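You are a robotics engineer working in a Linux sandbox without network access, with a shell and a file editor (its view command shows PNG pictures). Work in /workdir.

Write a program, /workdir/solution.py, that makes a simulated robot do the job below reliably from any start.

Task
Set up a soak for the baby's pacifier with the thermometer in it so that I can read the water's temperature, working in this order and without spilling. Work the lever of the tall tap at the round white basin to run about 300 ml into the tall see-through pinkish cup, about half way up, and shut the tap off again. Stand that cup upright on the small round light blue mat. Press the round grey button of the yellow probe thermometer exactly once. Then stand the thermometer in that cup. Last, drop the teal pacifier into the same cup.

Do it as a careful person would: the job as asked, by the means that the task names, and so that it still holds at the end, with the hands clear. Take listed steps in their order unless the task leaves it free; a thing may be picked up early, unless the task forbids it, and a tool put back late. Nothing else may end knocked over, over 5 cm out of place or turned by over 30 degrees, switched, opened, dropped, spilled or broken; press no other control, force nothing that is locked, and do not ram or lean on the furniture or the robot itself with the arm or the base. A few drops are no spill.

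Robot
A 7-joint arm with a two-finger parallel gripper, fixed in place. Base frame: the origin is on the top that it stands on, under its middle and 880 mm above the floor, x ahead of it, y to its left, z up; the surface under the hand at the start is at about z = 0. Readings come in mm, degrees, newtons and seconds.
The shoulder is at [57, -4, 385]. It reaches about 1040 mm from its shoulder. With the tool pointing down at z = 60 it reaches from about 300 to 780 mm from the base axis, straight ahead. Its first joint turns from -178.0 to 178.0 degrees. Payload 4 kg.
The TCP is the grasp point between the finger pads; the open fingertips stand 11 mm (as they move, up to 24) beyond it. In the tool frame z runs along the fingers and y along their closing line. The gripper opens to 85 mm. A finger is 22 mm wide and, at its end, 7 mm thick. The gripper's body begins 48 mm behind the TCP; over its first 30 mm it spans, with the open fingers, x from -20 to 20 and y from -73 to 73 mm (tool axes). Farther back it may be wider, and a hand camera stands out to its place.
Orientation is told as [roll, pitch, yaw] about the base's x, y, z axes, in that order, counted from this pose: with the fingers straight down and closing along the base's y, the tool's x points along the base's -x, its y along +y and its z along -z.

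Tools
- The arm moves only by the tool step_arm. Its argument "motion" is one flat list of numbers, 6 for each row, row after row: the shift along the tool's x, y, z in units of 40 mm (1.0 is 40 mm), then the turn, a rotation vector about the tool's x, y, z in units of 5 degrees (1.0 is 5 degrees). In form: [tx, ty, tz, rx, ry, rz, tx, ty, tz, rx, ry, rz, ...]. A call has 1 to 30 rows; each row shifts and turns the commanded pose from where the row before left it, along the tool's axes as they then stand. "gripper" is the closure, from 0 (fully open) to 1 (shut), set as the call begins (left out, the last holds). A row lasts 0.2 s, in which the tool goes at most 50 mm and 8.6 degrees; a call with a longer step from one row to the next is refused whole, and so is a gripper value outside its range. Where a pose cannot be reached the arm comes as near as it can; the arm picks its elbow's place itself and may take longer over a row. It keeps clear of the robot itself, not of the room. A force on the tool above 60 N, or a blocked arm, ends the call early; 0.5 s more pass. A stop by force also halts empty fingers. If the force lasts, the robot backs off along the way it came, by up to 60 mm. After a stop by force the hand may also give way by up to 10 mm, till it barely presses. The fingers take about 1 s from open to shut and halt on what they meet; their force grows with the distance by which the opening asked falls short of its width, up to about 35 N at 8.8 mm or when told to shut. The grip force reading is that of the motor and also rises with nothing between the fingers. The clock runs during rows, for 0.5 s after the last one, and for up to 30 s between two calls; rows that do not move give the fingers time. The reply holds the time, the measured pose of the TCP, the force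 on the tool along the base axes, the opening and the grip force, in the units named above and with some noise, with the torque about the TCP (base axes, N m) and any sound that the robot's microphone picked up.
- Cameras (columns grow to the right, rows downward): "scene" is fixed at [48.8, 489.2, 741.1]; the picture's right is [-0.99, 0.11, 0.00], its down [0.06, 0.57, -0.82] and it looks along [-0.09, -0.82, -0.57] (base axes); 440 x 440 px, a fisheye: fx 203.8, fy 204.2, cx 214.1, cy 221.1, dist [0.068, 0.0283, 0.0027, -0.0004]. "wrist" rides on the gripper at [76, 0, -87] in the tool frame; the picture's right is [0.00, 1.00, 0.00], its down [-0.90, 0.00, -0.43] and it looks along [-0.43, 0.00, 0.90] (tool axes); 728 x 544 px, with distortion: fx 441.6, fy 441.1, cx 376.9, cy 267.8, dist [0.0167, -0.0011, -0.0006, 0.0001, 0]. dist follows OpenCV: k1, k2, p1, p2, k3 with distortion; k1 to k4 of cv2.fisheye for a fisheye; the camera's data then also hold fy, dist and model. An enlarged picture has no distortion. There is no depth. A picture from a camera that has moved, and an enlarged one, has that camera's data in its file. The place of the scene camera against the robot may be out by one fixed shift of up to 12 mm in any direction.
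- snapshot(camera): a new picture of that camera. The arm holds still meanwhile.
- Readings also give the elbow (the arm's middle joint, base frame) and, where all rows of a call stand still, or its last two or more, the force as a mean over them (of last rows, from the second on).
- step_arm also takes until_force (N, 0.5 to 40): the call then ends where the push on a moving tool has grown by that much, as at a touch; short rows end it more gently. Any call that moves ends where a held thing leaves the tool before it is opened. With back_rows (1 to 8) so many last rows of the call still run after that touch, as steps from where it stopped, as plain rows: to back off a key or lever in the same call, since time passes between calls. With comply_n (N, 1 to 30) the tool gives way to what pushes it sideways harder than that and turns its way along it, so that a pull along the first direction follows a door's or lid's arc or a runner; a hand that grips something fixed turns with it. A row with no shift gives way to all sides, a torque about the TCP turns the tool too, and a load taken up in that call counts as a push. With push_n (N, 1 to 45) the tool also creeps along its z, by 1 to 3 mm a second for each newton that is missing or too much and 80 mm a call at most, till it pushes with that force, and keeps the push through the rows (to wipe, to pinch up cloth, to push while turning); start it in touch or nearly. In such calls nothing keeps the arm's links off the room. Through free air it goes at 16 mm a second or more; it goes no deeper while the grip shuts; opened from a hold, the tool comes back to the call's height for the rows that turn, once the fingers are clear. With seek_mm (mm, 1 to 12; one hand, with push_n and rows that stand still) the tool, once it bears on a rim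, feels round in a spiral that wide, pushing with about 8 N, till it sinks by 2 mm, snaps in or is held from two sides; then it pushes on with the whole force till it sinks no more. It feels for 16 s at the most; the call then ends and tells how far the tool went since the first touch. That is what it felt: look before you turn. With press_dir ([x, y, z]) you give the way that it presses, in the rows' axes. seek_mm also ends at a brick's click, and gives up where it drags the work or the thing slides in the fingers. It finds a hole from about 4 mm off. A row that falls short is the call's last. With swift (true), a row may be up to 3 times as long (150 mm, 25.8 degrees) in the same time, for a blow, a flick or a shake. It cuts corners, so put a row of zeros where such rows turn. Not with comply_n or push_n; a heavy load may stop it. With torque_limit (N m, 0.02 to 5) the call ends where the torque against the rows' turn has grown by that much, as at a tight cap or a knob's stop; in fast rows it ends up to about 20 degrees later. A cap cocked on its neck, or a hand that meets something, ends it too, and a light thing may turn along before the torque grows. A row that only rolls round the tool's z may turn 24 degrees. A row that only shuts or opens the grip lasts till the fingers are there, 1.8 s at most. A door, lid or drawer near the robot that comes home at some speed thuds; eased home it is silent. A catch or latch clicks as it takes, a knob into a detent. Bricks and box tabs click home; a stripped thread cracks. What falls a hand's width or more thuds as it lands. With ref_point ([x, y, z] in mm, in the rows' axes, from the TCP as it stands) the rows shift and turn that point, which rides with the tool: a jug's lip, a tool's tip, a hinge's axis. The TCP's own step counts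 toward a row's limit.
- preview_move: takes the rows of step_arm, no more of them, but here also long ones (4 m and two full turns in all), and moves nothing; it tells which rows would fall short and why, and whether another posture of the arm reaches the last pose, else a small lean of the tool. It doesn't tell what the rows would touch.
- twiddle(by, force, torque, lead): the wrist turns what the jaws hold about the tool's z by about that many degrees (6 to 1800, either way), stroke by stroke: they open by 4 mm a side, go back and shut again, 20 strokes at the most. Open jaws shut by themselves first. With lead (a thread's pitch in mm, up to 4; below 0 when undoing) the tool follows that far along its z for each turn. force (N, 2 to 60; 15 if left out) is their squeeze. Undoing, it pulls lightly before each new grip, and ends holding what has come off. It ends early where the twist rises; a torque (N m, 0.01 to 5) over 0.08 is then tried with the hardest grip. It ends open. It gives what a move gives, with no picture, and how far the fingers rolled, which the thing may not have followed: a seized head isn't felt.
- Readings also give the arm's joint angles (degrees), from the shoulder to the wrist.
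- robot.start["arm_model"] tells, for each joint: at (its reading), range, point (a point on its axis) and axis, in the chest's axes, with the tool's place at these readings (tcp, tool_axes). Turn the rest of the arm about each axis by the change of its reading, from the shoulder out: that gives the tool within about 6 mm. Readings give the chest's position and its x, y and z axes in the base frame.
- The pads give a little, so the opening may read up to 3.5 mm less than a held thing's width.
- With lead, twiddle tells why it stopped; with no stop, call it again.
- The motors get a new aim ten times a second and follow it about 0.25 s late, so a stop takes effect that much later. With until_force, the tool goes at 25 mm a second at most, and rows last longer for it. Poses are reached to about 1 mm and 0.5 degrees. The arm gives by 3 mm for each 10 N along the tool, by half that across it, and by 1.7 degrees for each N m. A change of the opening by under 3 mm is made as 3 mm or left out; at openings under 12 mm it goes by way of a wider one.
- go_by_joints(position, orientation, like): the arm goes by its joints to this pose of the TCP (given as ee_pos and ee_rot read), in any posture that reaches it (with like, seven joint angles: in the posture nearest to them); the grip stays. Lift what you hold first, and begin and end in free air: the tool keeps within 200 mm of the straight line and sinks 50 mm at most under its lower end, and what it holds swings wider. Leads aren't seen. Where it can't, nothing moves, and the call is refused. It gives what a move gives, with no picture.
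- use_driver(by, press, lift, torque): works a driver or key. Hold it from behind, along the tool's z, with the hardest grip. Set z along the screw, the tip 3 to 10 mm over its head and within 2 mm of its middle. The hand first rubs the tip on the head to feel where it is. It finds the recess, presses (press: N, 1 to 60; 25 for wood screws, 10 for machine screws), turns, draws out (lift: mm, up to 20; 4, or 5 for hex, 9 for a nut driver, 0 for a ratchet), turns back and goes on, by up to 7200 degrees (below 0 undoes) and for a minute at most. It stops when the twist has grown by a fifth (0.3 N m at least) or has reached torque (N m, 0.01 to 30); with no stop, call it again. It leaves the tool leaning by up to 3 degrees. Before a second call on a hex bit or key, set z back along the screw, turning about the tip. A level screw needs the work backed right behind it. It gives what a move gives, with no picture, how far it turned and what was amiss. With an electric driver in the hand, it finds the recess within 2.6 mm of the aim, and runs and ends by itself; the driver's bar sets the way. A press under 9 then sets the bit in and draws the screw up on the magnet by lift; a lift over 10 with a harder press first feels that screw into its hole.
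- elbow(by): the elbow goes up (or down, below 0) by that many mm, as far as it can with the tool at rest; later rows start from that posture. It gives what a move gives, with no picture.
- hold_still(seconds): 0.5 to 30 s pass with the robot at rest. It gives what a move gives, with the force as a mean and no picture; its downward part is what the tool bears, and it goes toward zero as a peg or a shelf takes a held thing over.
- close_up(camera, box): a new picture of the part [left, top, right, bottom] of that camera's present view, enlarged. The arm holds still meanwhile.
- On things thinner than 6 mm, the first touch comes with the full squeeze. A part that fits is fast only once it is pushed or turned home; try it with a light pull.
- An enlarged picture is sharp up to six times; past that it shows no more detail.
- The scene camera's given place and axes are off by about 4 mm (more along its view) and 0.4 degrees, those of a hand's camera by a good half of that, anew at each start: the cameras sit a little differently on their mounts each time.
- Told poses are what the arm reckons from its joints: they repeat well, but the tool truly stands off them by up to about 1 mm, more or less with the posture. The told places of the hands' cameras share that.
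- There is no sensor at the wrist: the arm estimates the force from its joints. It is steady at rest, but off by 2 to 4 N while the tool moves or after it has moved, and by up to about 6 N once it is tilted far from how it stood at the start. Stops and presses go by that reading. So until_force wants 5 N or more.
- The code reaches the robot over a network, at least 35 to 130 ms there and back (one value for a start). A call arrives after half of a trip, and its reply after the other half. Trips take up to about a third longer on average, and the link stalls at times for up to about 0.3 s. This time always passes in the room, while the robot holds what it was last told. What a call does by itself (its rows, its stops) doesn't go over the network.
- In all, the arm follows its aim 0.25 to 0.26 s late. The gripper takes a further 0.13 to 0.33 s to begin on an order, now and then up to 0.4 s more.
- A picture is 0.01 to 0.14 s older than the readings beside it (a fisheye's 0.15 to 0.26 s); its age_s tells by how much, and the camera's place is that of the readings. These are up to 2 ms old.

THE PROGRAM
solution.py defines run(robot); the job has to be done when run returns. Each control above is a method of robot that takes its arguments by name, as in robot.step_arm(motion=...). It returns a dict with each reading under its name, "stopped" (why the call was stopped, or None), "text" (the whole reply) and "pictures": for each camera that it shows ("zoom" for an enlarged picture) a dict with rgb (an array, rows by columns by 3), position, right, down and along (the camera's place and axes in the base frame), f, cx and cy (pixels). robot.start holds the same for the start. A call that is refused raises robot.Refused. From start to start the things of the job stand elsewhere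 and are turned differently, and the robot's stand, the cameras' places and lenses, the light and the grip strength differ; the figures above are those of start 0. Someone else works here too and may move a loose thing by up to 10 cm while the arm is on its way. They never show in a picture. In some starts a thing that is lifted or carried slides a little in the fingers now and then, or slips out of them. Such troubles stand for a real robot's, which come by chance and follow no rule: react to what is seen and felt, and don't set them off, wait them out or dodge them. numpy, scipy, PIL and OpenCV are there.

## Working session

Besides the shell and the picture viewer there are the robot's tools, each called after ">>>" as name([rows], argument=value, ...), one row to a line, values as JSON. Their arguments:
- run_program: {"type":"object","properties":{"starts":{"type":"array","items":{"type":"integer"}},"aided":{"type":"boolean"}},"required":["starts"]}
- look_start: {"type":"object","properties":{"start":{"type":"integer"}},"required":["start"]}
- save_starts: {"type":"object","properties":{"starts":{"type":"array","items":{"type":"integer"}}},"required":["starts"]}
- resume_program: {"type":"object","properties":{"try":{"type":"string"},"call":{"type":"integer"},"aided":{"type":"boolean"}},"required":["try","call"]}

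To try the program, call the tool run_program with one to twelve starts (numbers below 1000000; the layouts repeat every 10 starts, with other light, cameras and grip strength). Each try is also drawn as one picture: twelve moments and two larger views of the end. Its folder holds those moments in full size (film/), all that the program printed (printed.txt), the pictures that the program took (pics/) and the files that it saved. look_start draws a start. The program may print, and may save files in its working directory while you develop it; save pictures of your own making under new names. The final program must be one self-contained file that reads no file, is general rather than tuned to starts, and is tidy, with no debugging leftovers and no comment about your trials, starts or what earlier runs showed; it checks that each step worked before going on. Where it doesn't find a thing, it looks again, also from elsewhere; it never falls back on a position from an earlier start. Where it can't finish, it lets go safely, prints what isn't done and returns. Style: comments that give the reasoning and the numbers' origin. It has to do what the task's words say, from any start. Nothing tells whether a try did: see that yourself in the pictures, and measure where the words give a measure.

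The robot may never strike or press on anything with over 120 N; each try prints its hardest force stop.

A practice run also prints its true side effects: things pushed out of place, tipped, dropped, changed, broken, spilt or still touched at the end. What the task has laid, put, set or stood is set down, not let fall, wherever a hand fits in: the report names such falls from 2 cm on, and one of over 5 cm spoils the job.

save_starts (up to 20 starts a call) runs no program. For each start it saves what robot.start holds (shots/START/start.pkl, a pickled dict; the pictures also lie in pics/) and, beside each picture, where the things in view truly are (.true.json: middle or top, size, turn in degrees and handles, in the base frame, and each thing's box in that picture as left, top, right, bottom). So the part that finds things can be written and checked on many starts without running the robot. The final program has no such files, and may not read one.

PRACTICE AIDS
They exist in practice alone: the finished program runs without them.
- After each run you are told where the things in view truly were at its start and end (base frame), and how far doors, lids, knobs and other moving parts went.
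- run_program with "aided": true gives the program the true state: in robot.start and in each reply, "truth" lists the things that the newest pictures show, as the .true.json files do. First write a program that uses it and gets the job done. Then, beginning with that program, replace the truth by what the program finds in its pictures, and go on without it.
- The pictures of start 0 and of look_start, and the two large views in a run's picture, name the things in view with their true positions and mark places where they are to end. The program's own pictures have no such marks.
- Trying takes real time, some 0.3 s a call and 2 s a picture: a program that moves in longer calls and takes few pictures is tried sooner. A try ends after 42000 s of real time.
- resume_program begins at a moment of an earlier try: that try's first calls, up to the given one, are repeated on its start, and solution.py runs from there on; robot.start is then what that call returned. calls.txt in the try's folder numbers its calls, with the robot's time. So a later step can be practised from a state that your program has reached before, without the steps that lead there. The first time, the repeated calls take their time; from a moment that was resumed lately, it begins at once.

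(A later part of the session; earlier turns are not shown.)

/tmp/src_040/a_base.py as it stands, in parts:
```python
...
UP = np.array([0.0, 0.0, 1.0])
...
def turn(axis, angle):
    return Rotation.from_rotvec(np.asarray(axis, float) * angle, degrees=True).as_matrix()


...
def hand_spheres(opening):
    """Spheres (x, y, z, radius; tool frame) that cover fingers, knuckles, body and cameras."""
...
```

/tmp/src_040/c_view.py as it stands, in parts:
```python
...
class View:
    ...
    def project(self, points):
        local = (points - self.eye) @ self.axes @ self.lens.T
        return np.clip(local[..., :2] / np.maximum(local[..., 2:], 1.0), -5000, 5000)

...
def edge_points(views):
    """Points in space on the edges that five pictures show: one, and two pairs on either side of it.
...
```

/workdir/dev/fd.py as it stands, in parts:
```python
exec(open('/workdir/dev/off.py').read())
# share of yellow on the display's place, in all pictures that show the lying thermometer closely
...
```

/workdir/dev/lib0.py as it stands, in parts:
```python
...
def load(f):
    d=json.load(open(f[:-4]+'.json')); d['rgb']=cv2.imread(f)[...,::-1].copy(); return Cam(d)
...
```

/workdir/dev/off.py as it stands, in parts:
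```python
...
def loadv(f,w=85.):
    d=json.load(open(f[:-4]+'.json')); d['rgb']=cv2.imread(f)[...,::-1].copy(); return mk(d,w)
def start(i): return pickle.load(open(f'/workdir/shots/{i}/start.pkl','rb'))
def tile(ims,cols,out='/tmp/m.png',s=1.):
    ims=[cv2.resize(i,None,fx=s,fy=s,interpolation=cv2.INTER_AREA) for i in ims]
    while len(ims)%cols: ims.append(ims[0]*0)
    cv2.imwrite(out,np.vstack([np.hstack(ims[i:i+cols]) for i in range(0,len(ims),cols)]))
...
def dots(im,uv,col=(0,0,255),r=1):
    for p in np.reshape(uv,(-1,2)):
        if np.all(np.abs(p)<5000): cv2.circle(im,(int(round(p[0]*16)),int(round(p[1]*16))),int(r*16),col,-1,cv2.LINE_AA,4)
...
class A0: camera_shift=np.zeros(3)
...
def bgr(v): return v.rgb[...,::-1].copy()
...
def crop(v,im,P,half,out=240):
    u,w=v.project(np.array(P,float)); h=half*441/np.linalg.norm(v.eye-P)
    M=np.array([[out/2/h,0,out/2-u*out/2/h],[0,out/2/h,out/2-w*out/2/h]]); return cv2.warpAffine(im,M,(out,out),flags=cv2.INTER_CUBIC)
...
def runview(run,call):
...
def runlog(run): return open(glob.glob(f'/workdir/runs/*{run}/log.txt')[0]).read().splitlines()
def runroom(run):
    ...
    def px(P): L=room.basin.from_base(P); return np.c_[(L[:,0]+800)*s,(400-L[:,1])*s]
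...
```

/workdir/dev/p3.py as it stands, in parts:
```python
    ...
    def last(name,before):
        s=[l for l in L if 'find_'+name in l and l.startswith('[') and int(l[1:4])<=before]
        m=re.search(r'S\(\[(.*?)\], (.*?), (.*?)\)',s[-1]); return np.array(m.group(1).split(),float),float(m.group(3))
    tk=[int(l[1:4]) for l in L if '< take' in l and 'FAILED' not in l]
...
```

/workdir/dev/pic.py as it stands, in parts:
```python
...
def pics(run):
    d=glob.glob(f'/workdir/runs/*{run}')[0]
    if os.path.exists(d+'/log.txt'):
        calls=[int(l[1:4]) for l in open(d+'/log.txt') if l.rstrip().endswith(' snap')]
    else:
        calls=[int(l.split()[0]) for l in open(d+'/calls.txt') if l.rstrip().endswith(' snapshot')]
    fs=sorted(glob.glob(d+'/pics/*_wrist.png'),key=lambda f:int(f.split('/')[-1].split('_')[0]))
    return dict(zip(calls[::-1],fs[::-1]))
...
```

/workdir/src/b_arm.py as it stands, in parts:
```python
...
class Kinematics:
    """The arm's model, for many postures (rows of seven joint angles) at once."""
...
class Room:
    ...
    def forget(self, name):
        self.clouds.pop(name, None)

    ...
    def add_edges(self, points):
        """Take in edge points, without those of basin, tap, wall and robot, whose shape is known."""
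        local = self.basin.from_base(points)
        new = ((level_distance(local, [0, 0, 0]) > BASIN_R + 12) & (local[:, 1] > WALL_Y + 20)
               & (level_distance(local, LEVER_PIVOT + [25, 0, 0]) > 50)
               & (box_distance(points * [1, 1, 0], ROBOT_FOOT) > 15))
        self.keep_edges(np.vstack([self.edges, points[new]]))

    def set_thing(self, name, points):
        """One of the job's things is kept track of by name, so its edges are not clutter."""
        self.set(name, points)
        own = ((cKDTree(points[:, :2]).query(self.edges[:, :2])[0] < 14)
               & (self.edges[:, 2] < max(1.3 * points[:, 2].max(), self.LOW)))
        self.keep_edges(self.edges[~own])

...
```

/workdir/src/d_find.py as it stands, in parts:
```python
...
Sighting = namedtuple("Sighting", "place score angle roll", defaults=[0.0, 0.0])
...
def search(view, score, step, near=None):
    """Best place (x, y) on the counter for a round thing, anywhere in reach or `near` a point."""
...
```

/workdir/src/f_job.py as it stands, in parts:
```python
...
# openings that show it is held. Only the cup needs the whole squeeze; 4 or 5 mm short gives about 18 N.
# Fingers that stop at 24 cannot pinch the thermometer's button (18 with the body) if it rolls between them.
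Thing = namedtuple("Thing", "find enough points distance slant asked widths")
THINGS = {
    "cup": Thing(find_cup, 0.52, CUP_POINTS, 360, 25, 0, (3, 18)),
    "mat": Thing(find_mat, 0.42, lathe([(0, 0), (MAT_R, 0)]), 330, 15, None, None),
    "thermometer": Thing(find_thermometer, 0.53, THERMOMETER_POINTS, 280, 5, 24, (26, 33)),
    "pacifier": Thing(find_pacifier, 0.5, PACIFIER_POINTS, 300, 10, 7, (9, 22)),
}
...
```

```bash
cd /workdir; ls runs/047_start179/film; for f in runs/0[234]*/log.txt; do python - $f <<'EOF'
import sys,re
L=open(sys.argv[1]).read().splitlines(); hold=False; ws=[]; out=[]
for l in L:
    if '> take (cup' in l: hold='soon'
    if hold=='soon' and '< take' in l: hold='FAILED' not in l; ws=[]
    if hold is True:
        m=re.search(r' w ([\d.]+) F',l)
        if m: ws.append(m.group(1)+('L' if 'left the tool' in l else ''))
        if '> release' in l or '> recover' in l:
            hold=False
            if ws and min(float(w.rstrip('L')) for w in ws)<7.5: out.append(' '.join(ws))
if out: print(sys.argv[1][5:17],' | '.join(out))
EOF
done; python - <<'EOF'
exec(open('/workdir/dev/off.py').read())
P=pics('047_start189'); ims=[]
for c in sorted(P):
    if c<20: continue
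    v=loadv(P[c]); p=np.array([615,-385,120.])
    u=v.project(p)
    if (u>40).all() and (u<np.array(v.size)-40).all() and (p-v.eye)@v.axes[:,2]>100:
        im=cv2.undistort(cv2.imread(P[c]),v.lens,np.array(json.load(open(P[c][:-4]+'.json'))['dist']))
        dots(im,v.project(np.array([[615,-418,162.],[615,-369,170],[615,-300,160]])),r=2.5)
        im=crop(v,im,p,120,300); cv2.putText(im,str(c),(5,20),0,.7,(0,0,255),2); ims.append(im)
print(len(ims)); tile(ims[-18:],6)
EOF
```

```text
00_0s.png
01_28s.png
02_47s.png
03_72s.png
04_99s.png
05_131s.png
06_158s.png
07_199s.png
08_239s.png
09_306s.png
10_364s.png
11_442s.png
021_start122 10.9 10.9 0.0L
021_start126 8.3 8.3 7.2 7.2 7.2 7.2 7.2
021_start127 10.8 7.3 5.9 5.9 5.9 5.9 5.9
021_start128 10.0 0.0L | 9.6 9.6 6.8 6.8 6.8 6.8 6.8 6.8
023_start124 11.3 0.0L
028_start148 5.3 5.3 5.3 5.3 5.3
039_start161 11.6 0.0L | 7.5 6.5 6.5 6.5
047_start178 11.9 0.0L
047_start179 3.2 2.7
047_start184 13.2 0.0L | 6.0 0.0L
13
```

View /tmp/m.png

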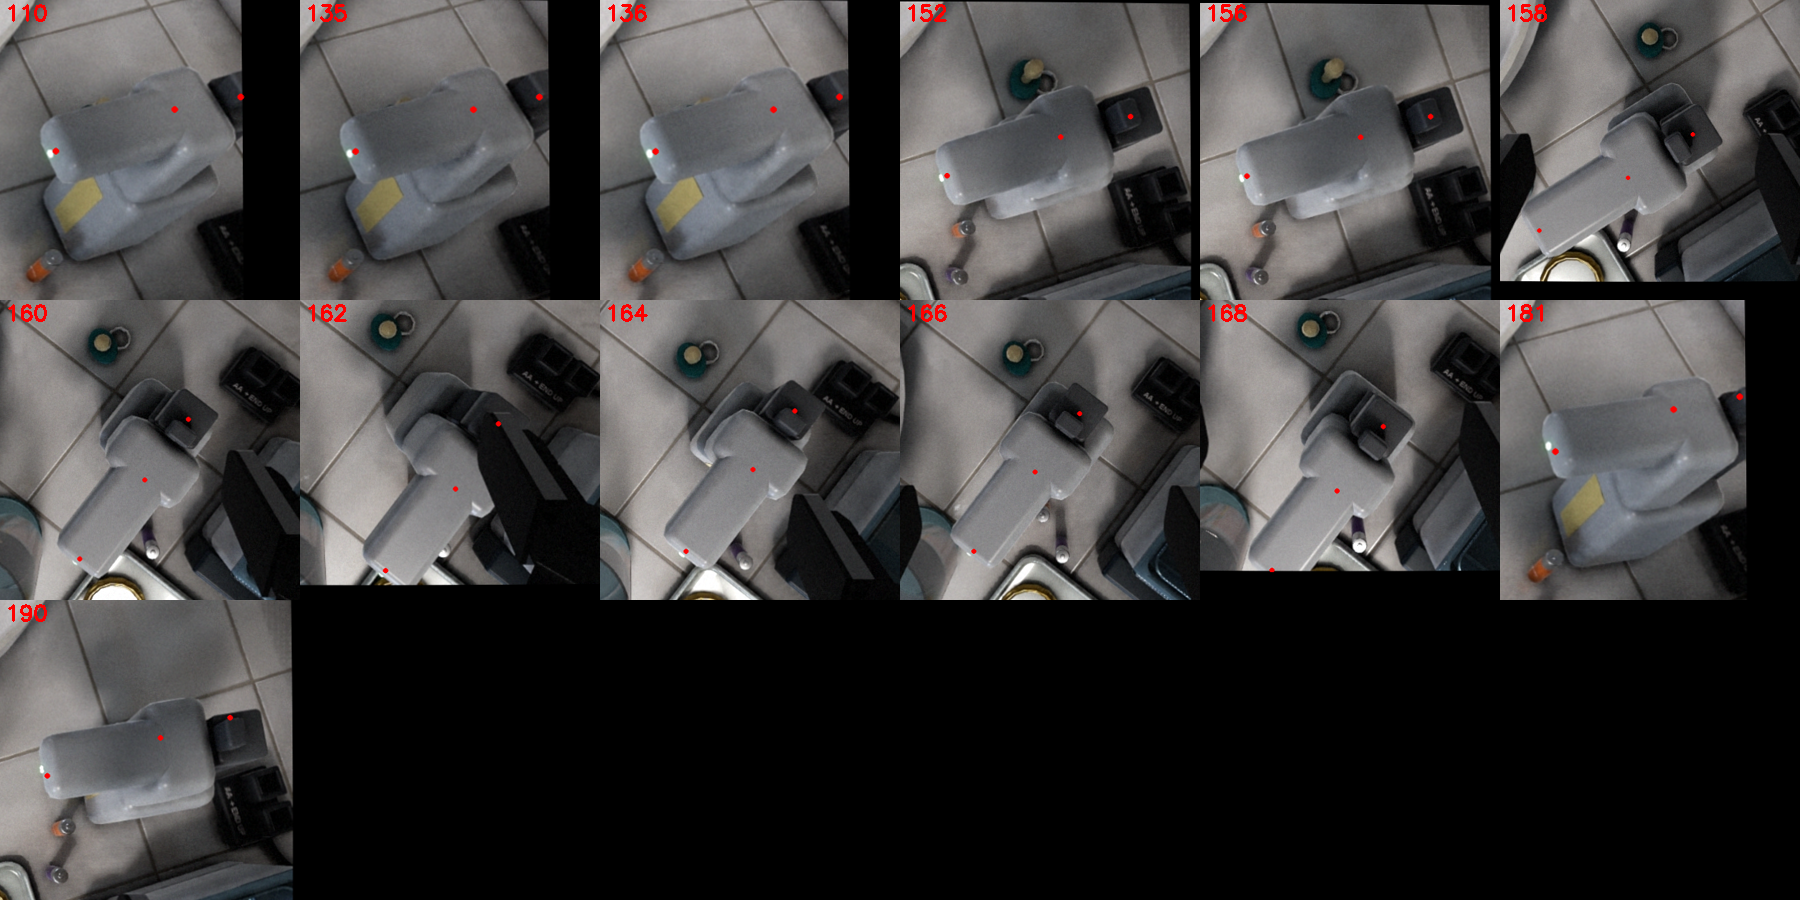

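```bash
cd /workdir; cat > dev/q1.py <<'EOF'
exec(open('/workdir/dev/off.py').read())
run='047_start189'
room,V=runroom(run)
vs=[runview(run,c) for c in (160,162,164,166,168)]
room.add_edges(edge_points([vs[i] for i in (0,1,3,2,4)]))
E=room.edges; m=(abs(E[:,0]-615)<80)&(abs(E[:,1]+380)<110)
im=np.full((700,700,3),255,np.uint8); px=lambda P:np.c_[(P[:,0]-540)*3,(-260-P[:,1])*3]
for p,u in zip(E[m],px(E[m])):
    cv2.circle(im,(int(u[0]),int(u[1])),7,[int(x) for x in cv2.applyColorMap(np.uint8([[min(p[2]*1.3,255)]]),cv2.COLORMAP_JET)[0,0]],-1)
    cv2.putText(im,'%d'%(p[2]/10),(int(u[0])-6,int(u[1])+3),0,.28,(0,0,0),1)
K=Kinematics(start(9))
v=runview(run,172); ax=v.arm.axes; print(ax, v.arm.position)
H=hand_spheres(32)
for p,col in (([720.4,-410.9,130.5],(0,160,0)),([702.8,-428.7,80.4],(255,0,0)),([705.8,-439.8,41.1],(0,0,255))):
    C=p+H[:,:3]@ax.T
    for c,u,r in zip(C,px(C),H[:,3]):
        if c[2]-r<175 and col==(0,0,255): cv2.circle(im,(int(u[0]),int(u[1])),int(r*3),col,1); cv2.putText(im,'%d'%c[2],(int(u[0])-8,int(u[1])+3),0,.35,col,1)
    d=room.clouds['clutter'].query(C)[0]-H[:,3]; print(p,d.min(),H[d.argmin()],C[d.argmin()])
cv2.imwrite('/tmp/m.png',np.hstack([im,cv2.resize(bgr(v),(937,700))]))
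for f in glob.glob('/workdir/shots/*/pics/*true.json'):
    for t in json.load(open(f)):
        if 'dispenser' in t['name'] and t.get('yaw') in (180,-180): print(t); raise SystemExit
EOF
python dev/q1.py
```

```text
[[ 0.5 -0.9  0. ]
 [-0.8 -0.5 -0.3]
 [ 0.3  0.1 -1. ]] [ 701.9 -427.9   80.8]
[720.4, -410.9, 130.5] 35.91920647199176 [  0.   45.8 -66.   22. ] [ 677.1 -414.3  198. ]
[702.8, -428.7, 80.4] 7.316905968930829 [  0.   45.8 -66.   22. ] [ 659.5 -432.1  147.9]
[705.8, -439.8, 41.1] 0.9099419083890199 [-5.  21.  16.9  7. ] [ 685.7 -449.9   25.5]Traceback (most recent call last):
  File "/workdir/dev/q1.py", line 22, in <module>
    if 'dispenser' in t['name'] and t.get('yaw') in (180,-180): print(t); raise SystemExit
                      ~^^^^^^^^
TypeError: string indices must be integers, not 'str'
```

View /tmp/m.png

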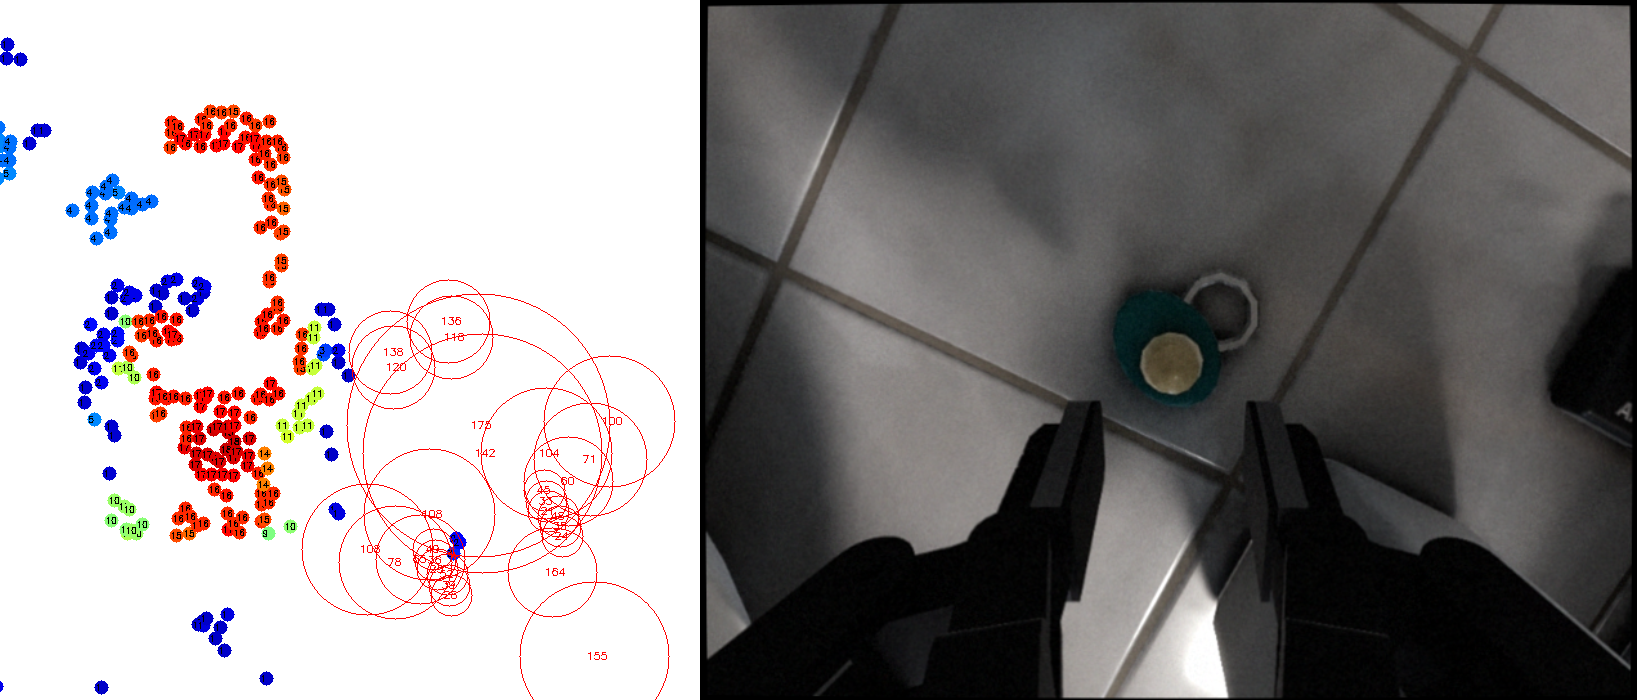

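```bash
cd /workdir; python - <<'EOF'
import json,glob
for f in glob.glob('/workdir/shots/*/pics/*true.json'):
    j=json.load(open(f)); T=j if isinstance(j,list) else next(v for v in j.values() if isinstance(v,list))
    for t in T:
        if 'dispenser' in t['name']: print(f,t)
EOF
cat > dev/q2.py <<'EOF'
exec(open('/workdir/dev/off.py').read())
out={}
for d in sorted(glob.glob('/workdir/runs/039_start16[3479]')+glob.glob('/workdir/runs/047_start1*')):
    run=d.split('/')[-1]; L=runlog(run); P=pics(run)
    room,V=runroom(run)
    k=next(i for i,l in enumerate(L) if '> take (pacifier' in l)
    sc=next((l for l in L[k:] if '> scan' in l),None)
    if not sc: continue
    cs=[c for c in sorted(P) if c>int(sc[1:4])][:5]
    vs=[runview(run,c) for c in cs]
    seen={}
    for name in ('cup','mat','thermometer','pacifier'):
        S=[re.search(r'S\(\[(.*?)\], (.*?), (.*?)\)',l) for l in L[:k+8] if '< find_'+name+' S' in l]
        S=[Sighting(np.array(m.group(1).split(),float),float(m.group(2)),float(m.group(3))) for m in S]
        S=[s for s in S if s.score>THINGS[name].enough]
        first=S[0]; room.set_thing(name,first.place+THINGS[name].points@turn(UP,first.angle).T); seen[name]=S[-1]
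    room.add_edges(edge_points([vs[i] for i in (0,1,3,2,4)]))
    for name in ('cup','mat','pacifier'):
        s=seen[name]; room.set_thing(name,s.place+THINGS[name].points@turn(UP,s.angle).T)
    room.forget('thermometer')
    q=[np.array(re.search(r'q \[(.*?)\]',l).group(1).split(),float) for l in L if ' q [' in l and int(l[1:4])<cs[0]][-1]
    out[run]=(room.basin.origin,room.basin.azimuth,room.edges,{n:t.data for n,t in room.clouds.items()},tuple(seen['pacifier']),q)
    print(run,seen['pacifier'])
pickle.dump(out,open('/workdir/dev/q2.pkl','wb'))
EOF
python dev/q2.py
```

```text
/workdir/shots/19/pics/000_wrist.true.json {'name': 'automatic soap dispenser', 'centre': [615.0, -369.0, 85.0], 'size': [75.0, 138.0, 170.0], 'yaw': 180.0, 'tilt': 0, 'foot_top_z': [0.0, 170.0], 'box': [-3, 180, 149, 311]}
/workdir/shots/19/pics/000_scene.true.json {'name': 'automatic soap dispenser', 'centre': [615.0, -369.0, 85.0], 'size': [75.0, 138.0, 170.0], 'yaw': 180.0, 'tilt': 0, 'foot_top_z': [0.0, 170.0], 'box': [355, 246, 382, 279]}
039_start163 Sighting(place=array([766.2,  70.8,  26. ]), score=0.97, angle=85.8, roll=0.0)
039_start164 Sighting(place=array([ 760.5, -429. ,   26. ]), score=0.93, angle=125.4, roll=0.0)
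039_start167 Sighting(place=array([767.9, 249.2,  26. ]), score=0.94, angle=20.2, roll=0.0)
039_start169 Sighting(place=array([ 705.2, -443.6,   26. ]), score=0.96, angle=-28.8, roll=0.0)
047_start178 Sighting(place=array([ 550.9, -201.2,   26. ]), score=0.92, angle=-41.2, roll=0.0)
047_start179 Sighting(place=array([ 706.4, -447.2,   26. ]), score=0.96, angle=-28.0, roll=0.0)
047_start184 Sighting(place=array([ 762.7, -428.2,   26. ]), score=0.96, angle=127.8, roll=0.0)
047_start189 Sighting(place=array([ 705.2, -443.6,   26. ]), score=0.96, angle=-27.8, roll=0.0)
```

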